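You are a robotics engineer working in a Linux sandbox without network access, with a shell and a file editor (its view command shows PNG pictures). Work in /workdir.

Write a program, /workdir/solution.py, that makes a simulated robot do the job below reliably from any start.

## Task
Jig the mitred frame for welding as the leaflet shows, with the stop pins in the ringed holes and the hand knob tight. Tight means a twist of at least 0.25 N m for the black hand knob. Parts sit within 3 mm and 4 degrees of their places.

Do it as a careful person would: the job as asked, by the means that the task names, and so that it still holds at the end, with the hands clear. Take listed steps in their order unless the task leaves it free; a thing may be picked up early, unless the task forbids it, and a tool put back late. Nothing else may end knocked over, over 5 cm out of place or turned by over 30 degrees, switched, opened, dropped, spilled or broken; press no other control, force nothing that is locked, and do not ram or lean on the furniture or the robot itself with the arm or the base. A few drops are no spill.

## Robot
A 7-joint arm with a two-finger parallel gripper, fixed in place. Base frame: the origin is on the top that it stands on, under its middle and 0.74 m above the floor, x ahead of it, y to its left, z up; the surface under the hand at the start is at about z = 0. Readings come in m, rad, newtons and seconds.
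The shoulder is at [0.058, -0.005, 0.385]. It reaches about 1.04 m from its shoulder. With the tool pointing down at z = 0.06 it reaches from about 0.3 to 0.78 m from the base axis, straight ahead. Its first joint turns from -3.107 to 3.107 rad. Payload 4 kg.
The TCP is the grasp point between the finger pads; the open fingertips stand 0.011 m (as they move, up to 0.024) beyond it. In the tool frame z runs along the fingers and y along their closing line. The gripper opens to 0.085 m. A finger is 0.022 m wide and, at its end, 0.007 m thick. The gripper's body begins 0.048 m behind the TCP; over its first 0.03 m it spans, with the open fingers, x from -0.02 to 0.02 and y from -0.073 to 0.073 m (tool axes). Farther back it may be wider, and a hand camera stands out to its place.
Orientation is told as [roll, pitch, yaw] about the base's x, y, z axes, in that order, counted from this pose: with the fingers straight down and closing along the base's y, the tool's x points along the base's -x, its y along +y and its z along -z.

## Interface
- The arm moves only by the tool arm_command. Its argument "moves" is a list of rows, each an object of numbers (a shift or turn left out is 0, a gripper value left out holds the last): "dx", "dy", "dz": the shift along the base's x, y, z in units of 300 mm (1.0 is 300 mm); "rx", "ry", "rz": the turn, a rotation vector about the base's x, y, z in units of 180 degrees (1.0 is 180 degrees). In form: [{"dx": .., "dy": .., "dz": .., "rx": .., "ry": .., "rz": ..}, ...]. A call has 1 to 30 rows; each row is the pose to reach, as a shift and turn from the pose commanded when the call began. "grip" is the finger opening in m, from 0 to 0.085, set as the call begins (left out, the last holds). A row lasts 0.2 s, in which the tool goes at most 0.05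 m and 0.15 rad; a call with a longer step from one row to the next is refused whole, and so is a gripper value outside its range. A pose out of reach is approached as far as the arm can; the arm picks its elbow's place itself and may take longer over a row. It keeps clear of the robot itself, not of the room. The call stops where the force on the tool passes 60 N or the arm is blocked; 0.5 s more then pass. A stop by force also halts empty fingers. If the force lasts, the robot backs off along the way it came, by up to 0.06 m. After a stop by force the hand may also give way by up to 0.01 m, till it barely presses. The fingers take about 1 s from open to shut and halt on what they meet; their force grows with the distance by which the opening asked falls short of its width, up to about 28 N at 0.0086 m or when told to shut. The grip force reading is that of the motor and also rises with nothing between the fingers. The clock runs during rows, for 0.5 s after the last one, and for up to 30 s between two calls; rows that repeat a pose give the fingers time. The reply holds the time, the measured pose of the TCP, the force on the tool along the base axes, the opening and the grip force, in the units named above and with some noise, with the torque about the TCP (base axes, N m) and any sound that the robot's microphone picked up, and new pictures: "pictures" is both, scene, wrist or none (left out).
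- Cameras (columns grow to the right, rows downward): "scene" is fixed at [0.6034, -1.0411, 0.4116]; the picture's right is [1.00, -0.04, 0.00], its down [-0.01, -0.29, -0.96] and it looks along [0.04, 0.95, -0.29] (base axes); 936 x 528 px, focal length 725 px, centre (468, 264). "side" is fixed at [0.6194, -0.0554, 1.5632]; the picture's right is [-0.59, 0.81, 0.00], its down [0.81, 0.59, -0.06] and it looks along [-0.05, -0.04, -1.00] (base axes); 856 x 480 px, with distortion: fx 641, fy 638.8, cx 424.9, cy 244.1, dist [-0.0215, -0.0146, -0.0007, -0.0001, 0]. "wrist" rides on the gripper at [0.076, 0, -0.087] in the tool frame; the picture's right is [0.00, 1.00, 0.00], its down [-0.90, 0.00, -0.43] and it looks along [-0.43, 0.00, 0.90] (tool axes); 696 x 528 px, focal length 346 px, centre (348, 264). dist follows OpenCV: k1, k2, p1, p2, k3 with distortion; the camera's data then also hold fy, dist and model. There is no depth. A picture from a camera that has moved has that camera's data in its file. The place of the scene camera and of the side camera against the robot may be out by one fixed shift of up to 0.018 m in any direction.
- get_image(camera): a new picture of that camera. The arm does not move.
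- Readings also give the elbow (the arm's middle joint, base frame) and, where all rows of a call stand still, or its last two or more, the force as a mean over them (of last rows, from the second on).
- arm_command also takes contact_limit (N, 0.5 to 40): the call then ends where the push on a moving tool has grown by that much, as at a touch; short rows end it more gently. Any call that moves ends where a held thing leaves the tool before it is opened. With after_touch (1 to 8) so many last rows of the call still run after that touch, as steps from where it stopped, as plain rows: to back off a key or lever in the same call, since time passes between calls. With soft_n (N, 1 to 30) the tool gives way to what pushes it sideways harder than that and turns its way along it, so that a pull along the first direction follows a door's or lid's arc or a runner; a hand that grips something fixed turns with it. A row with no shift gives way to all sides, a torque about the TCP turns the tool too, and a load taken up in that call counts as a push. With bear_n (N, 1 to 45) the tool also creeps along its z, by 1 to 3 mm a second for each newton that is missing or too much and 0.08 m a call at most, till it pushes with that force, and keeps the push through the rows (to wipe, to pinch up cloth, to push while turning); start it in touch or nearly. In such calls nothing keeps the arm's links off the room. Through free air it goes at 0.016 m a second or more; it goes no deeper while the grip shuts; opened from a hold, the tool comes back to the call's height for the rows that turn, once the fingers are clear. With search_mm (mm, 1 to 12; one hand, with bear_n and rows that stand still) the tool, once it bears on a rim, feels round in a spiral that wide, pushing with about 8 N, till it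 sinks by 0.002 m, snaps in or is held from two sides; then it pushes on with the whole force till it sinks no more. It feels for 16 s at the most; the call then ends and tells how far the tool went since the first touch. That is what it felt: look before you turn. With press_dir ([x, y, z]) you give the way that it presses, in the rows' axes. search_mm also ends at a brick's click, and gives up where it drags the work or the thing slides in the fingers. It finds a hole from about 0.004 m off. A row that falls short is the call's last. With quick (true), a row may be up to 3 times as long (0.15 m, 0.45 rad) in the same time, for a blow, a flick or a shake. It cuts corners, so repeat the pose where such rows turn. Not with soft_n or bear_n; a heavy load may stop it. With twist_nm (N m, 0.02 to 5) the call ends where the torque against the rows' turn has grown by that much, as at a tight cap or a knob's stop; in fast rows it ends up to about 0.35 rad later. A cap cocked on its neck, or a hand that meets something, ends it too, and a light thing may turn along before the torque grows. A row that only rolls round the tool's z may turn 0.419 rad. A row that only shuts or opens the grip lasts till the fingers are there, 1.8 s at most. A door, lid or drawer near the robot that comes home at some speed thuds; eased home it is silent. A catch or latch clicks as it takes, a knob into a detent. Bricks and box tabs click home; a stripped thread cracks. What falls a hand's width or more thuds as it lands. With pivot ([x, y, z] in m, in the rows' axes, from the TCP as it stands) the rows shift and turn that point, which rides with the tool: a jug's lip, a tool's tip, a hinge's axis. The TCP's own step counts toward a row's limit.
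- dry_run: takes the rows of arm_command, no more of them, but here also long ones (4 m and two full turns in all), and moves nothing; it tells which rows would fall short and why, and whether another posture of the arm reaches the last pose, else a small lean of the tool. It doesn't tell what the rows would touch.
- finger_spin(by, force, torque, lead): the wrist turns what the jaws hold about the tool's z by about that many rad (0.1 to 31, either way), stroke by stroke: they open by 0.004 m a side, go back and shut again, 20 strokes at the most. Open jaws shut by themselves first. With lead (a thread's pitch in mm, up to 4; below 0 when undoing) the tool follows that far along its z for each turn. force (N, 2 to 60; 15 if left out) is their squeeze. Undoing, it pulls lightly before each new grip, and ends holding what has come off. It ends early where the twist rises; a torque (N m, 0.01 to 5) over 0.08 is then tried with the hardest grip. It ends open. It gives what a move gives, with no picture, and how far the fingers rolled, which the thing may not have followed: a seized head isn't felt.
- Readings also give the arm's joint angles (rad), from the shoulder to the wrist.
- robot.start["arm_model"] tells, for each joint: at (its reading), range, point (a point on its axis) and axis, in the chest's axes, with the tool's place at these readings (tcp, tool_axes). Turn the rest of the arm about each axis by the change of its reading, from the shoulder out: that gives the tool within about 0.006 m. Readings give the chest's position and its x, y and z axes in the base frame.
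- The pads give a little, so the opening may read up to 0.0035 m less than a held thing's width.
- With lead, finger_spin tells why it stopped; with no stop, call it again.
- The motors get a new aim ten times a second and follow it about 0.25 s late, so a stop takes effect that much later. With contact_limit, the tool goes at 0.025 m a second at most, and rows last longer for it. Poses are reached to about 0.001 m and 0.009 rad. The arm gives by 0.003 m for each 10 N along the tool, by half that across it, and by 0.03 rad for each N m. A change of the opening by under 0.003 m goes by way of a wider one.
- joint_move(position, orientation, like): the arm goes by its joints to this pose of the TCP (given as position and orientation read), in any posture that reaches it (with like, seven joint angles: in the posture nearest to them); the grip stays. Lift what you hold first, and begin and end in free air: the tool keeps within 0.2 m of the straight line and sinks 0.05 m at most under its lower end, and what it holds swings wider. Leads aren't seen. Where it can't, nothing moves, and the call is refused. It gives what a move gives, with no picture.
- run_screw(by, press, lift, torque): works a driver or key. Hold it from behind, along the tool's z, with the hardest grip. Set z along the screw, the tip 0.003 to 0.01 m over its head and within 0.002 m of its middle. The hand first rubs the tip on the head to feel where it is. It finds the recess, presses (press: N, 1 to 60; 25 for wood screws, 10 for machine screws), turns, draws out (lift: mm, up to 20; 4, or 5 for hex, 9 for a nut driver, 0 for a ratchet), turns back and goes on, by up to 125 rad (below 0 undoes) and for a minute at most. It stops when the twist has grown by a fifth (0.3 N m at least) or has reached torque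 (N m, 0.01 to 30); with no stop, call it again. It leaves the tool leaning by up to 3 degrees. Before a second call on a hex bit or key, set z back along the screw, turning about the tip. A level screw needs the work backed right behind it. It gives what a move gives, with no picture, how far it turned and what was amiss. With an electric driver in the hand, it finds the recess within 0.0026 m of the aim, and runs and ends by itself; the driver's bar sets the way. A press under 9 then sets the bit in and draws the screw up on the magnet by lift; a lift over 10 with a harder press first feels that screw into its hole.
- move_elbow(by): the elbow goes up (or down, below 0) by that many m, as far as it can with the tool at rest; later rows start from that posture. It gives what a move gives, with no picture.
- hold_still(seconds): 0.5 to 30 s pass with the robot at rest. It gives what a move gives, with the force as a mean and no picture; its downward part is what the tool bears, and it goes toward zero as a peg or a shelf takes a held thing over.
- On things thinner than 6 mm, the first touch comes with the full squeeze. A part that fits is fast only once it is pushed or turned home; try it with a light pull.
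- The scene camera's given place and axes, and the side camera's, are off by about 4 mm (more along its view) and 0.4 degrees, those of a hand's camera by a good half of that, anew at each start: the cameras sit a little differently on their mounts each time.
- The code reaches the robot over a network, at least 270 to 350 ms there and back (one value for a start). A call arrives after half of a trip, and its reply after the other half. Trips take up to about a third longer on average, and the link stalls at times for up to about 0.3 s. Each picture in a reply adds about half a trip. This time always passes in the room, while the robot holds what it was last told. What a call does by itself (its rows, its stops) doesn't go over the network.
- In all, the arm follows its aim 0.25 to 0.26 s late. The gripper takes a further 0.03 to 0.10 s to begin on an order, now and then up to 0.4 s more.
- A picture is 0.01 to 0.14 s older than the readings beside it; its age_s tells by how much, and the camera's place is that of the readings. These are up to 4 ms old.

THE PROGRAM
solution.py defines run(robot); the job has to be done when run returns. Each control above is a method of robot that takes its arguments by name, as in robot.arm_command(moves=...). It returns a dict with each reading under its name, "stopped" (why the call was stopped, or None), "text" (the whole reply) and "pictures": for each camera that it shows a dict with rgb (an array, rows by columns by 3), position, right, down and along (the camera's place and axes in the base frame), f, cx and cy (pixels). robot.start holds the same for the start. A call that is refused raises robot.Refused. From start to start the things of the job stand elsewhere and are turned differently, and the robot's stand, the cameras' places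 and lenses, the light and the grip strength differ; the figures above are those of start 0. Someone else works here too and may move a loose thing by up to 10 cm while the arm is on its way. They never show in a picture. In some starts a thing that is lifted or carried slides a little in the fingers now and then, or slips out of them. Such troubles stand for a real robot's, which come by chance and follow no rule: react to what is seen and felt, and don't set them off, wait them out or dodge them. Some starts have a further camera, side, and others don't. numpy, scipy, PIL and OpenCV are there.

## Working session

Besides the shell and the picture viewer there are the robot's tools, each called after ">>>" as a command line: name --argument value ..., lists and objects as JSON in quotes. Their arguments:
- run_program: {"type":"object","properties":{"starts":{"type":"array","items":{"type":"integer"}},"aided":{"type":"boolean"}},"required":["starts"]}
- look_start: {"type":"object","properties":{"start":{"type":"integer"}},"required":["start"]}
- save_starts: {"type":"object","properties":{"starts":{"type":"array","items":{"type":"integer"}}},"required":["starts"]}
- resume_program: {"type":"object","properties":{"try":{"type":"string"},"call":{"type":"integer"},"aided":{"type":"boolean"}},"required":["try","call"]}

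Start 0 reads:
time_s: 0.0
position: [0.5397, 0.0637, 0.2886]
orientation: [0.0, 0.0, 0.0]
contact_force: [-0.5, -0.4, 0.5]
ft_torque: [-0.05, 0.02, 0.03]
width: 0.0855
finger_force: 0.0
joint angles: [-0.442, 0.745, -1.018, 1.532, 0.656, 1.236, 2.463]
elbow: [0.3084, -0.128, 0.697]
chest position: [0.0001, 0.0001, 0.3849]
chest axes: [[1.0, 0.0004, 0.0], [-0.0004, 1.0, 0.0], [0.0, 0.0, 1.0]]
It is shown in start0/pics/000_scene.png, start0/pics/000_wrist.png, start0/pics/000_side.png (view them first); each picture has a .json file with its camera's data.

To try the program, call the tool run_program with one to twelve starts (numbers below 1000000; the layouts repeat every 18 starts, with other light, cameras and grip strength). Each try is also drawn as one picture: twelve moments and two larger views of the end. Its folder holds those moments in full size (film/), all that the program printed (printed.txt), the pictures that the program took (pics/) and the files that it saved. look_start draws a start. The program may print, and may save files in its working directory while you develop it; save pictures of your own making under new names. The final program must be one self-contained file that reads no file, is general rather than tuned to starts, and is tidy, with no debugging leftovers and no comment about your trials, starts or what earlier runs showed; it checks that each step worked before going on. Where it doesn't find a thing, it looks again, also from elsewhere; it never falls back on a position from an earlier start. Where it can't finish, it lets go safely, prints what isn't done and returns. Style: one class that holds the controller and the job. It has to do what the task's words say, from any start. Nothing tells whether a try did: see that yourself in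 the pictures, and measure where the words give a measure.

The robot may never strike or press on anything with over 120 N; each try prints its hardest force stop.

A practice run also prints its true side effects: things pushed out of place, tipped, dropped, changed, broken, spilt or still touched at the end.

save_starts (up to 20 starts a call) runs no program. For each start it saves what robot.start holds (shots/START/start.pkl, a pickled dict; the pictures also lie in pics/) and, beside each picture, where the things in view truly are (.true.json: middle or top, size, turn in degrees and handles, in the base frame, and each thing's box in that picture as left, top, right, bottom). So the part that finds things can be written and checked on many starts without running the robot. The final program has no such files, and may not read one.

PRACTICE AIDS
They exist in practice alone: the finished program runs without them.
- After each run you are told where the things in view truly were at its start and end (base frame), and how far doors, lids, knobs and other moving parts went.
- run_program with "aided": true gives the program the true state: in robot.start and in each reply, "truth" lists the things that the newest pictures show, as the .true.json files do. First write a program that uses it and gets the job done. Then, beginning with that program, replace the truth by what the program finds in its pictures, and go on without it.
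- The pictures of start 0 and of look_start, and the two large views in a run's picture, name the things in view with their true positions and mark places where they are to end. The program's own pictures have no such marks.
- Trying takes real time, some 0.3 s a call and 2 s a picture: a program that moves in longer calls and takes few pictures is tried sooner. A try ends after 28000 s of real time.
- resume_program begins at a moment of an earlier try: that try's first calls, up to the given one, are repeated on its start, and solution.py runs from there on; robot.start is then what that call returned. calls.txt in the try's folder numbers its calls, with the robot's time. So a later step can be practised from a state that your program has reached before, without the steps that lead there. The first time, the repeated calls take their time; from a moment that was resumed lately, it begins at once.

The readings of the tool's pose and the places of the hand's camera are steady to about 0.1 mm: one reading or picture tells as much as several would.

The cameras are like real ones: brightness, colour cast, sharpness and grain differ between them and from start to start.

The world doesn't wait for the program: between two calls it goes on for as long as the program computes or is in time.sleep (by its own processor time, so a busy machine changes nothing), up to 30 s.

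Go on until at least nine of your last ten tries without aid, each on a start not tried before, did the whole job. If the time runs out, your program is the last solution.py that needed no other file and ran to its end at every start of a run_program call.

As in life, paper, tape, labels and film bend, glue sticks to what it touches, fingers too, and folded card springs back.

```bash
cd /workdir; ls -laR . | head -50; cat start0/pics/*.json; nproc; free -g; python3 -c "import cv2, scipy, numpy; print(cv2.__version__, scipy.__version__, numpy.__version__)"
```

```text
.:
total 16
drwxr-xr-x  4 agent agent 4096 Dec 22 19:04 .
drwxr-xr-x 22 root  root  4096 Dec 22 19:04 ..
drwxr-xr-x  2 agent agent 4096 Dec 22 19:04 pics
drwxr-xr-x  3 agent agent 4096 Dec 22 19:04 start0

./pics:
total 8
drwxr-xr-x 2 agent agent 4096 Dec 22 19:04 .
drwxr-xr-x 4 agent agent 4096 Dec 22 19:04 ..

./start0:
total 12
drwxr-xr-x 3 agent agent 4096 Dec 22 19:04 .
drwxr-xr-x 4 agent agent 4096 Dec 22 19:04 ..
drwxr-xr-x 2 agent agent 4096 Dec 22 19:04 pics

./start0/pics:
total 1612
drwxr-xr-x 2 agent agent   4096 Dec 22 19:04 .
drwxr-xr-x 3 agent agent   4096 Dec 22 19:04 ..
-rw-r--r-- 1 agent agent    199 Jan  1  1970 000_scene.json
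-rw-r--r-- 1 agent agent 616853 Jan  1  1970 000_scene.png
-rw-r--r-- 1 agent agent    280 Jan  1  1970 000_side.json
-rw-r--r-- 1 agent agent 519842 Jan  1  1970 000_side.png
-rw-r--r-- 1 agent agent    195 Jan  1  1970 000_wrist.json
-rw-r--r-- 1 agent agent 490419 Jan  1  1970 000_wrist.png
{"position": [0.6034, -1.0411, 0.4116], "right": [0.9991, -0.0433, 0.0], "down": [-0.0128, -0.2944, -0.9556], "along": [0.0414, 0.9547, -0.2947], "f": 725.3, "cx": 468.0, "cy": 264.0, "age_s": 0.068}{"position": [0.6194, -0.0554, 1.5632], "right": [-0.5888, 0.8083, 0.0], "down": [0.8068, 0.5877, -0.0608], "along": [-0.0491, -0.0358, -0.9982], "f": 641.0, "cx": 424.9, "cy": 244.1, "fy": 638.8, "dist": [-0.0215, -0.0146, -0.0007, -0.0001, 0], "model": "radial", "age_s": 0.082}{"position": [0.4647, 0.0635, 0.3753], "right": [-0.0029, 1.0, 0.0001], "down": [0.9021, 0.0027, 0.4316], "along": [0.4316, 0.0014, -0.9021], "f": 346.4, "cx": 348.0, "cy": 264.0, "age_s": 0.028}2
               total        used        free      shared  buff/cache   available
Mem:               3           0           3           0           0           3
Swap:              0           0           0
4.12.0 1.16.1 2.3.5
```

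View /workdir/start0/pics/000_scene.png

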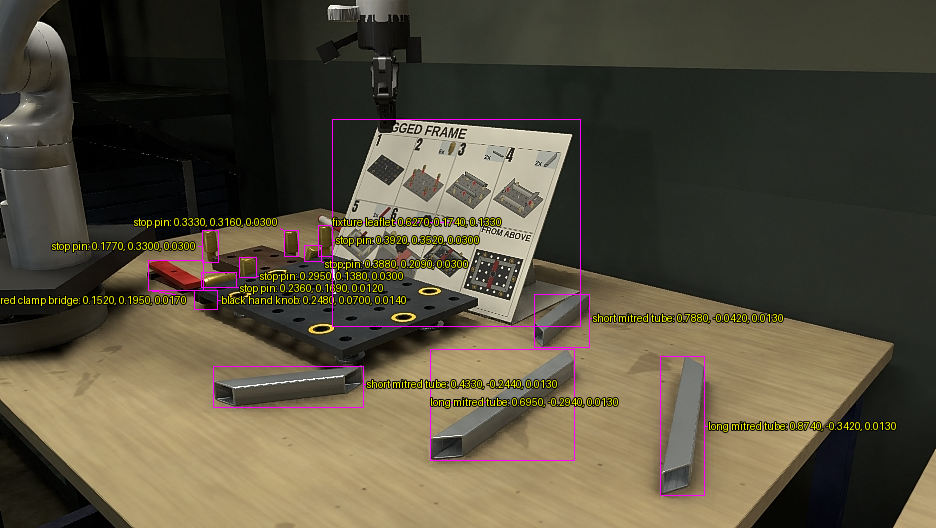

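View /workdir/start0/pics/000_wrist.png

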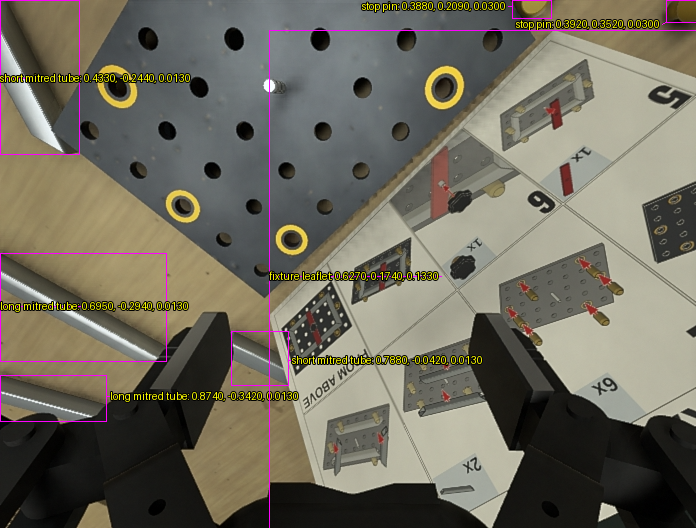

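View /workdir/start0/pics/000_side.png

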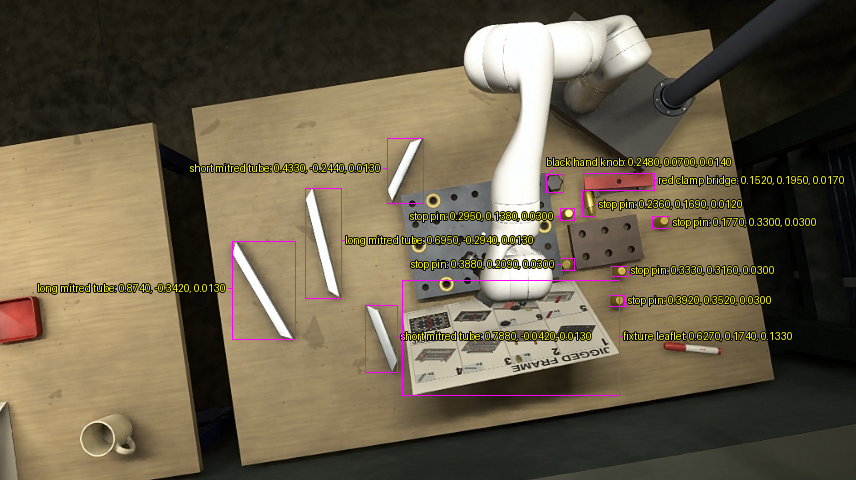

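>>> save_starts --starts '[0,1,2,3,4,5,6,7,8,9,10,11,12,13,14,15,16,17]'

```text
shots/0: start.pkl, pics/000_scene.true.json, pics/000_wrist.true.json, pics/000_side.true.json
shots/1: start.pkl, pics/000_scene.true.json, pics/000_wrist.true.json, pics/000_side.true.json
shots/2: start.pkl, pics/000_scene.true.json, pics/000_wrist.true.json, pics/000_side.true.json
shots/3: start.pkl, pics/000_scene.true.json, pics/000_wrist.true.json, pics/000_side.true.json
shots/4: start.pkl, pics/000_scene.true.json, pics/000_wrist.true.json, pics/000_side.true.json
shots/5: start.pkl, pics/000_scene.true.json, pics/000_wrist.true.json, pics/000_side.true.json
shots/6: start.pkl, pics/000_scene.true.json, pics/000_wrist.true.json, pics/000_side.true.json
shots/7: start.pkl, pics/000_scene.true.json, pics/000_wrist.true.json, pics/000_side.true.json
shots/8: start.pkl, pics/000_scene.true.json, pics/000_wrist.true.json, pics/000_side.true.json
shots/9: start.pkl, pics/000_scene.true.json, pics/000_wrist.true.json, pics/000_side.true.json
shots/10: start.pkl, pics/000_scene.true.json, pics/000_wrist.true.json, pics/000_side.true.json
shots/11: start.pkl, pics/000_scene.true.json, pics/000_wrist.true.json, pics/000_side.true.json
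shots/12: start.pkl, pics/000_scene.true.json, pics/000_wrist.true.json, pics/000_side.true.json
shots/13: start.pkl, pics/000_scene.true.json, pics/000_wrist.true.json, pics/000_side.true.json
shots/14: start.pkl, pics/000_scene.true.json, pics/000_wrist.true.json, pics/000_side.true.json
shots/15: start.pkl, pics/000_scene.true.json, pics/000_wrist.true.json, pics/000_side.true.json
shots/16: start.pkl, pics/000_scene.true.json, pics/000_wrist.true.json, pics/000_side.true.json
shots/17: start.pkl, pics/000_scene.true.json, pics/000_wrist.true.json, pics/000_side.true.json
```

```bash
cd /workdir; ls shots/0 shots/0/pics; cat shots/0/pics/000_side.true.json; echo; python3 -c "
import pickle
d=pickle.load(open('shots/0/start.pkl','rb'))
for k,v in d.items():
    if k=='pictures':
        for c,p in v.items(): print(c,{kk:(vv if kk!='rgb' else vv.shape) for kk,vv in p.items()})
    else: print(k,v)
"
```

```text
shots/0:
pics
start.pkl

shots/0/pics:
000_scene.json
000_scene.png
000_scene.true.json
000_side.json
000_side.png
000_side.true.json
000_wrist.json
000_wrist.png
000_wrist.true.json
{"time_s": 0.0, "things": [{"name": "stop pin", "centre": [0.236, 0.169, 0.012], "size": [0.025, 0.025, 0.06], "yaw": 139.0, "tilt": 90, "foot_top_z": [-0.005, 0.03], "box": [582, 190, 595, 216]}, {"name": "stop pin", "centre": [0.392, 0.352, 0.03], "size": [0.025, 0.025, 0.06], "yaw": -159.0, "tilt": 0, "foot_top_z": [0.0, 0.06], "box": [609, 295, 624, 306]}, {"name": "stop pin", "centre": [0.177, 0.33, 0.03], "size": [0.025, 0.025, 0.06], "yaw": -170.0, "tilt": 0, "foot_top_z": [0.0, 0.06], "box": [652, 216, 669, 228]}, {"name": "stop pin", "centre": [0.388, 0.209, 0.03], "size": [0.025, 0.025, 0.06], "yaw": 148.0, "tilt": 23, "foot_top_z": [-0.003, 0.063], "box": [561, 258, 574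, 270]}, {"name": "stop pin", "centre": [0.333, 0.316, 0.03], "size": [0.025, 0.025, 0.06], "yaw": -22.0, "tilt": 0, "foot_top_z": [0.0, 0.06], "box": [611, 266, 627, 276]}, {"name": "stop pin", "centre": [0.295, 0.138, 0.03], "size": [0.025, 0.025, 0.06], "yaw": -113.0, "tilt": 0, "foot_top_z": [0.0, 0.06], "box": [560, 208, 574, 220]}, {"name": "long mitred tube", "centre": [0.695, -0.294, 0.013], "size": [0.273, 0.025, 0.025], "yaw": 50.0, "tilt": 0, "foot_top_z": [0.0, 0.025], "box": [305, 188, 341, 298]}, {"name": "long mitred tube", "centre": [0.874, -0.342, 0.013], "size": [0.273, 0.025, 0.025], "yaw": 67.0, "tilt": 0, "foot_top_z": [0.0, 0.025], "box": [232, 241, 295, 339]}, {"name": "short mitred tube", "centre": [0.433, -0.244, 0.013], "size": [0.173, 0.025, 0.025], "yaw": 11.0, "tilt": 0, "foot_top_z": [0.0, 0.025], "box": [387, 138, 423, 203]}, {"name": "short mitred tube", "centre": [0.788, -0.042, 0.013], "size": [0.173, 0.025, 0.025], "yaw": -123.0, "tilt": 0, "foot_top_z": [0.0, 0.025], "box": [365, 305, 397, 372]}, {"name": "red clamp bridge", "centre": [0.152, 0.195, 0.017], "size": [0.168, 0.03, 0.01], "yaw": -50.0, "tilt": 0, "foot_top_z": [0.012, 0.022], "box": [583, 173, 654, 190]}, {"name": "black hand knob", "centre": [0.248, 0.07, 0.014], "size": [0.041, 0.043, 0.028], "yaw": -15.0, "tilt": 0, "foot_top_z": [0.0, 0.028], "box": [546, 174, 563, 192]}, {"name": "fixture leaflet", "centre": [0.627, 0.174, 0.133], "size": [0.42, 0.193, 0.265], "yaw": -43.0, "tilt": 0, "foot_top_z": [0.0, 0.265], "box": [402, 280, 619, 395]}]}
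stopped None
text time_s: 0.0
position: [0.5397, 0.0637, 0.2886]
orientation: [0.0, 0.0, 0.0]
contact_force: [-0.5, -0.4, 0.5]
ft_torque: [-0.05, 0.02, 0.03]
width: 0.0855
finger_force: 0.0
joint angles: [-0.442, 0.745, -1.018, 1.532, 0.656, 1.236, 2.463]
elbow: [0.3084, -0.128, 0.697]
chest position: [0.0001, 0.0001, 0.3849]
chest axes: [[1.0, 0.0004, 0.0], [-0.0004, 1.0, 0.0], [0.0, 0.0, 1.0]]
time_s 0.0
position [0.5397, 0.0637, 0.2886]
orientation [0.0, 0.0, 0.0]
contact_force [-0.5, -0.4, 0.5]
ft_torque [-0.05, 0.02, 0.03]
width 0.0855
finger_force 0.0
joint angles [-0.442, 0.745, -1.018, 1.532, 0.656, 1.236, 2.463]
elbow [0.3084, -0.128, 0.697]
chest position [0.0001, 0.0001, 0.3849]
chest axes [[1.0, 0.0004, 0.0], [-0.0004, 1.0, 0.0], [0.0, 0.0, 1.0]]
scene {'position': array([ 0.6034, -1.0411,  0.4116]), 'right': array([ 0.9991, -0.0433,  0.    ]), 'down': array([-0.0128, -0.2944, -0.9556]), 'along': array([ 0.0414,  0.9547, -0.2947]), 'f': 725.3, 'cx': 468.0, 'cy': 264.0, 'age_s': 0.068, 'rgb': (528, 936, 3)}
wrist {'position': array([0.4647, 0.0635, 0.3753]), 'right': array([-2.9e-03,  1.0e+00,  1.0e-04]), 'down': array([0.9021, 0.0027, 0.4316]), 'along': array([ 0.4316,  0.0014, -0.9021]), 'f': 346.4, 'cx': 348.0, 'cy': 264.0, 'age_s': 0.028, 'rgb': (528, 696, 3)}
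side {'position': array([ 0.6194, -0.0554,  1.5632]), 'right': array([-0.5888,  0.8083,  0.    ]), 'down': array([ 0.8068,  0.5877, -0.0608]), 'along': array([-0.0491, -0.0358, -0.9982]), 'f': 641.0, 'cx': 424.9, 'cy': 244.1, 'fy': 638.8, 'dist': array([-0.0215, -0.0146, -0.0007, -0.0001,  0.    ]), 'model': 'radial', 'age_s': 0.082, 'rgb': (480, 856, 3)}
arm_model {'at': [-0.44122, 0.74526, -1.01735, 1.53292, 0.65712, 1.23622, 2.46336], 'range': [[-3.05433, 3.05433], [-2.19911, 2.19911], [-3.05433, 3.05433], [0.03491, 2.53073], [-3.05433, 3.05433], [-2.04204, 2.04204], [-3.05433, 3.05433]], 'point': [[0.06, 0.0, -0.1283], [0.0577, -0.0049, 0.0], [0.184, -0.0715, 0.1546], [0.3108, -0.1277, 0.3129], [0.4619, 0.0006, 0.2482], [0.5397, 0.0635, 0.2134], [0.5396, 0.0637, 0.0459]], 'axis': [[0.0, 0.0, 1.0], [0.427, 0.9043, 0.0], [-0.6132, 0.2896, -0.7349], [-0.3409, 0.7423, 0.5769], [-0.7353, -0.5929, 0.3283], [-0.6277, 0.7785, 0.0], [-0.0001, -0.0001, 1.0]], 'slides': [False, False, False, False, False, False, False], 'tcp': [0.5396, 0.0637, -0.0961], 'tool_axes': [[-1.0, -0.0003, -0.0001], [-0.0003, 1.0, 0.0001], [0.0001, 0.0001, -1.0]]}
```

>>> look_start --start 1

```text
time_s: 0.0
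position: [0.32, -0.3147, 0.2824]
orientation: [0.0, 0.0, 0.0]
contact_force: [0.0, 0.0, 0.1]
ft_torque: [-0.02, 0.01, -0.01]
width: 0.085
finger_force: 0.0
joint angles: [-0.836, 0.374, 0.063, 1.826, -0.028, 0.944, -2.229]
elbow: [0.1593, -0.119, 0.7771]
chest position: [0.0001, 0.0002, 0.3849]
chest axes: [[1.0, 0.0004, 0.0], [-0.0004, 1.0, 0.0], [0.0, 0.0, 1.0]]
pictures: runs/002_start1/pics/000_scene.png, runs/002_start1/pics/000_wrist.png, runs/002_start1/pics/000_side.png
```

```bash
cd /workdir; mkdir -p tmp; cat > montage.py <<'E'
import pickle,cv2,numpy as np,sys
def load(s): return pickle.load(open(f'shots/{s}/start.pkl','rb'))
for cam in ['scene','side','wrist']:
  for g in range(3):
    ims=[]
    for s in range(g*6,g*6+6):
        p=load(s)['pictures'].get(cam)
        im=np.zeros((480,856,3),np.uint8) if p is None else p['rgb'][...,::-1].copy()
        h,w=im.shape[:2]
        im=cv2.resize(im,(int(w*528/h),528))
        c=np.zeros((528,940,3),np.uint8); c[:,:min(940,im.shape[1])]=im[:,:940]
        cv2.putText(c,str(s),(10,30),0,1,(0,255,255),2); ims.append(c)
    cv2.imwrite(f'tmp/m_{cam}_{g}.jpg',np.vstack([np.hstack(ims[i:i+2]) for i in (0,2,4)]))
for s in range(18):
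    d=load(s)
    print(s,d['position'],{c:(p['rgb'].shape[:2],p['f'],p['position'].round(2).tolist(),p.get('model')) for c,p in d['pictures'].items()})
E
python3 montage.py
```

```text
0 [0.5397, 0.0637, 0.2886] {'scene': ((528, 936), 725.3, [0.6, -1.04, 0.41], None), 'wrist': ((528, 696), 346.4, [0.46, 0.06, 0.38], None), 'side': ((480, 856), 641.0, [0.62, -0.06, 1.56], 'radial')}
1 [0.32, -0.3147, 0.2824] {'scene': ((528, 936), 725.3, [0.78, -0.97, 0.36], None), 'wrist': ((528, 696), 346.4, [0.24, -0.31, 0.37], None), 'side': ((480, 856), 538.8, [0.4, -0.34, 1.16], 'radial')}
2 [0.3236, 0.2829, 0.3483] {'scene': ((528, 936), 725.3, [0.87, -0.99, 0.44], None), 'wrist': ((528, 696), 346.4, [0.25, 0.28, 0.43], None), 'side': ((480, 856), 641.0, [0.22, -0.37, 1.14], 'radial')}
3 [0.5362, -0.0878, 0.2812] {'scene': ((528, 936), 725.3, [0.39, -0.97, 0.63], None), 'wrist': ((528, 696), 346.4, [0.46, -0.09, 0.37], None), 'side': ((480, 856), 538.0, [0.26, 0.28, 1.58], 'radial')}
4 [0.5251, 0.1675, 0.2991] {'scene': ((528, 936), 605.2, [-0.05, 1.08, 0.57], None), 'wrist': ((528, 696), 346.4, [0.45, 0.17, 0.39], None), 'side': ((480, 856), 581.1, [0.03, 0.32, 1.14], 'radial')}
5 [0.5004, -0.1304, 0.3404] {'scene': ((528, 936), 709.3, [0.91, -0.78, 0.38], None), 'wrist': ((528, 696), 346.4, [0.42, -0.13, 0.43], None), 'side': ((480, 856), 418.1, [0.73, -0.11, 1.12], 'radial')}
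6 [0.491, -0.1147, 0.3594] {'scene': ((528, 936), 641.6, [0.37, -0.88, 0.48], None), 'wrist': ((528, 696), 346.4, [0.42, -0.12, 0.45], None), 'side': ((480, 856), 524.1, [0.61, 0.09, 1.13], 'radial')}
7 [0.2588, -0.3529, 0.2934] {'scene': ((528, 936), 537.6, [-0.15, -1.08, 0.58], None), 'wrist': ((528, 696), 346.4, [0.18, -0.35, 0.38], None), 'side': ((480, 856), 537.9, [0.41, -0.17, 1.15], 'radial')}
8 [0.4856, -0.0362, 0.3677] {'scene': ((528, 936), 698.9, [-0.11, 1.05, 0.46], None), 'wrist': ((528, 696), 346.4, [0.41, -0.04, 0.45], None), 'side': ((480, 856), 488.3, [0.4, 0.52, 1.14], 'radial')}
9 [0.5264, -0.1349, 0.3245] {'scene': ((528, 936), 697.6, [0.93, -0.73, 0.46], None), 'wrist': ((528, 696), 346.4, [0.45, -0.13, 0.41], None), 'side': ((480, 856), 589.9, [0.52, 0.37, 1.11], 'radial')}
10 [0.2012, 0.4135, 0.3426] {'scene': ((528, 936), 725.3, [-0.29, 1.11, 0.44], None), 'wrist': ((528, 696), 346.4, [0.12, 0.41, 0.43], None), 'side': ((480, 856), 607.2, [0.53, 0.28, 1.18], 'radial')}
11 [0.4719, 0.1334, 0.3754] {'scene': ((528, 936), 725.3, [0.71, -1.45, 0.46], None), 'wrist': ((528, 696), 346.4, [0.4, 0.13, 0.46], None), 'side': ((480, 856), 587.1, [0.36, -0.36, 1.22], 'radial')}
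12 [0.3955, -0.3117, 0.2842] {'scene': ((528, 936), 652.4, [0.17, -1.36, 0.4], None), 'wrist': ((528, 696), 346.4, [0.32, -0.31, 0.37], None), 'side': ((480, 856), 525.7, [0.05, -0.53, 1.21], 'radial')}
13 [0.5398, -0.0637, 0.33] {'scene': ((528, 936), 678.9, [0.7, -0.94, 0.57], None), 'wrist': ((528, 696), 346.4, [0.46, -0.06, 0.42], None), 'side': ((480, 856), 641.0, [0.27, -0.34, 1.1], 'radial')}
14 [0.4532, 0.2044, 0.2881] {'scene': ((528, 936), 725.3, [0.71, -0.86, 0.42], None), 'wrist': ((528, 696), 346.4, [0.38, 0.2, 0.37], None), 'side': ((480, 856), 618.0, [0.11, 0.21, 1.52], 'radial')}
15 [0.4132, 0.3568, 0.3415] {'scene': ((528, 936), 607.7, [0.67, -0.86, 0.36], None), 'wrist': ((528, 696), 346.4, [0.34, 0.36, 0.43], None), 'side': ((480, 856), 487.5, [0.39, -0.3, 1.09], 'radial')}
16 [0.4875, 0.1465, 0.3143] {'scene': ((528, 936), 721.3, [0.51, -1.02, 0.35], None), 'wrist': ((528, 696), 346.4, [0.41, 0.15, 0.4], None), 'side': ((480, 856), 513.4, [0.45, -0.39, 1.11], 'radial')}
17 [0.4165, 0.2161, 0.2803] {'scene': ((528, 936), 696.7, [0.84, -0.96, 0.38], None), 'wrist': ((528, 696), 346.4, [0.34, 0.22, 0.37], None), 'side': ((480, 856), 473.1, [0.44, -0.46, 1.13], 'radial')}
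```

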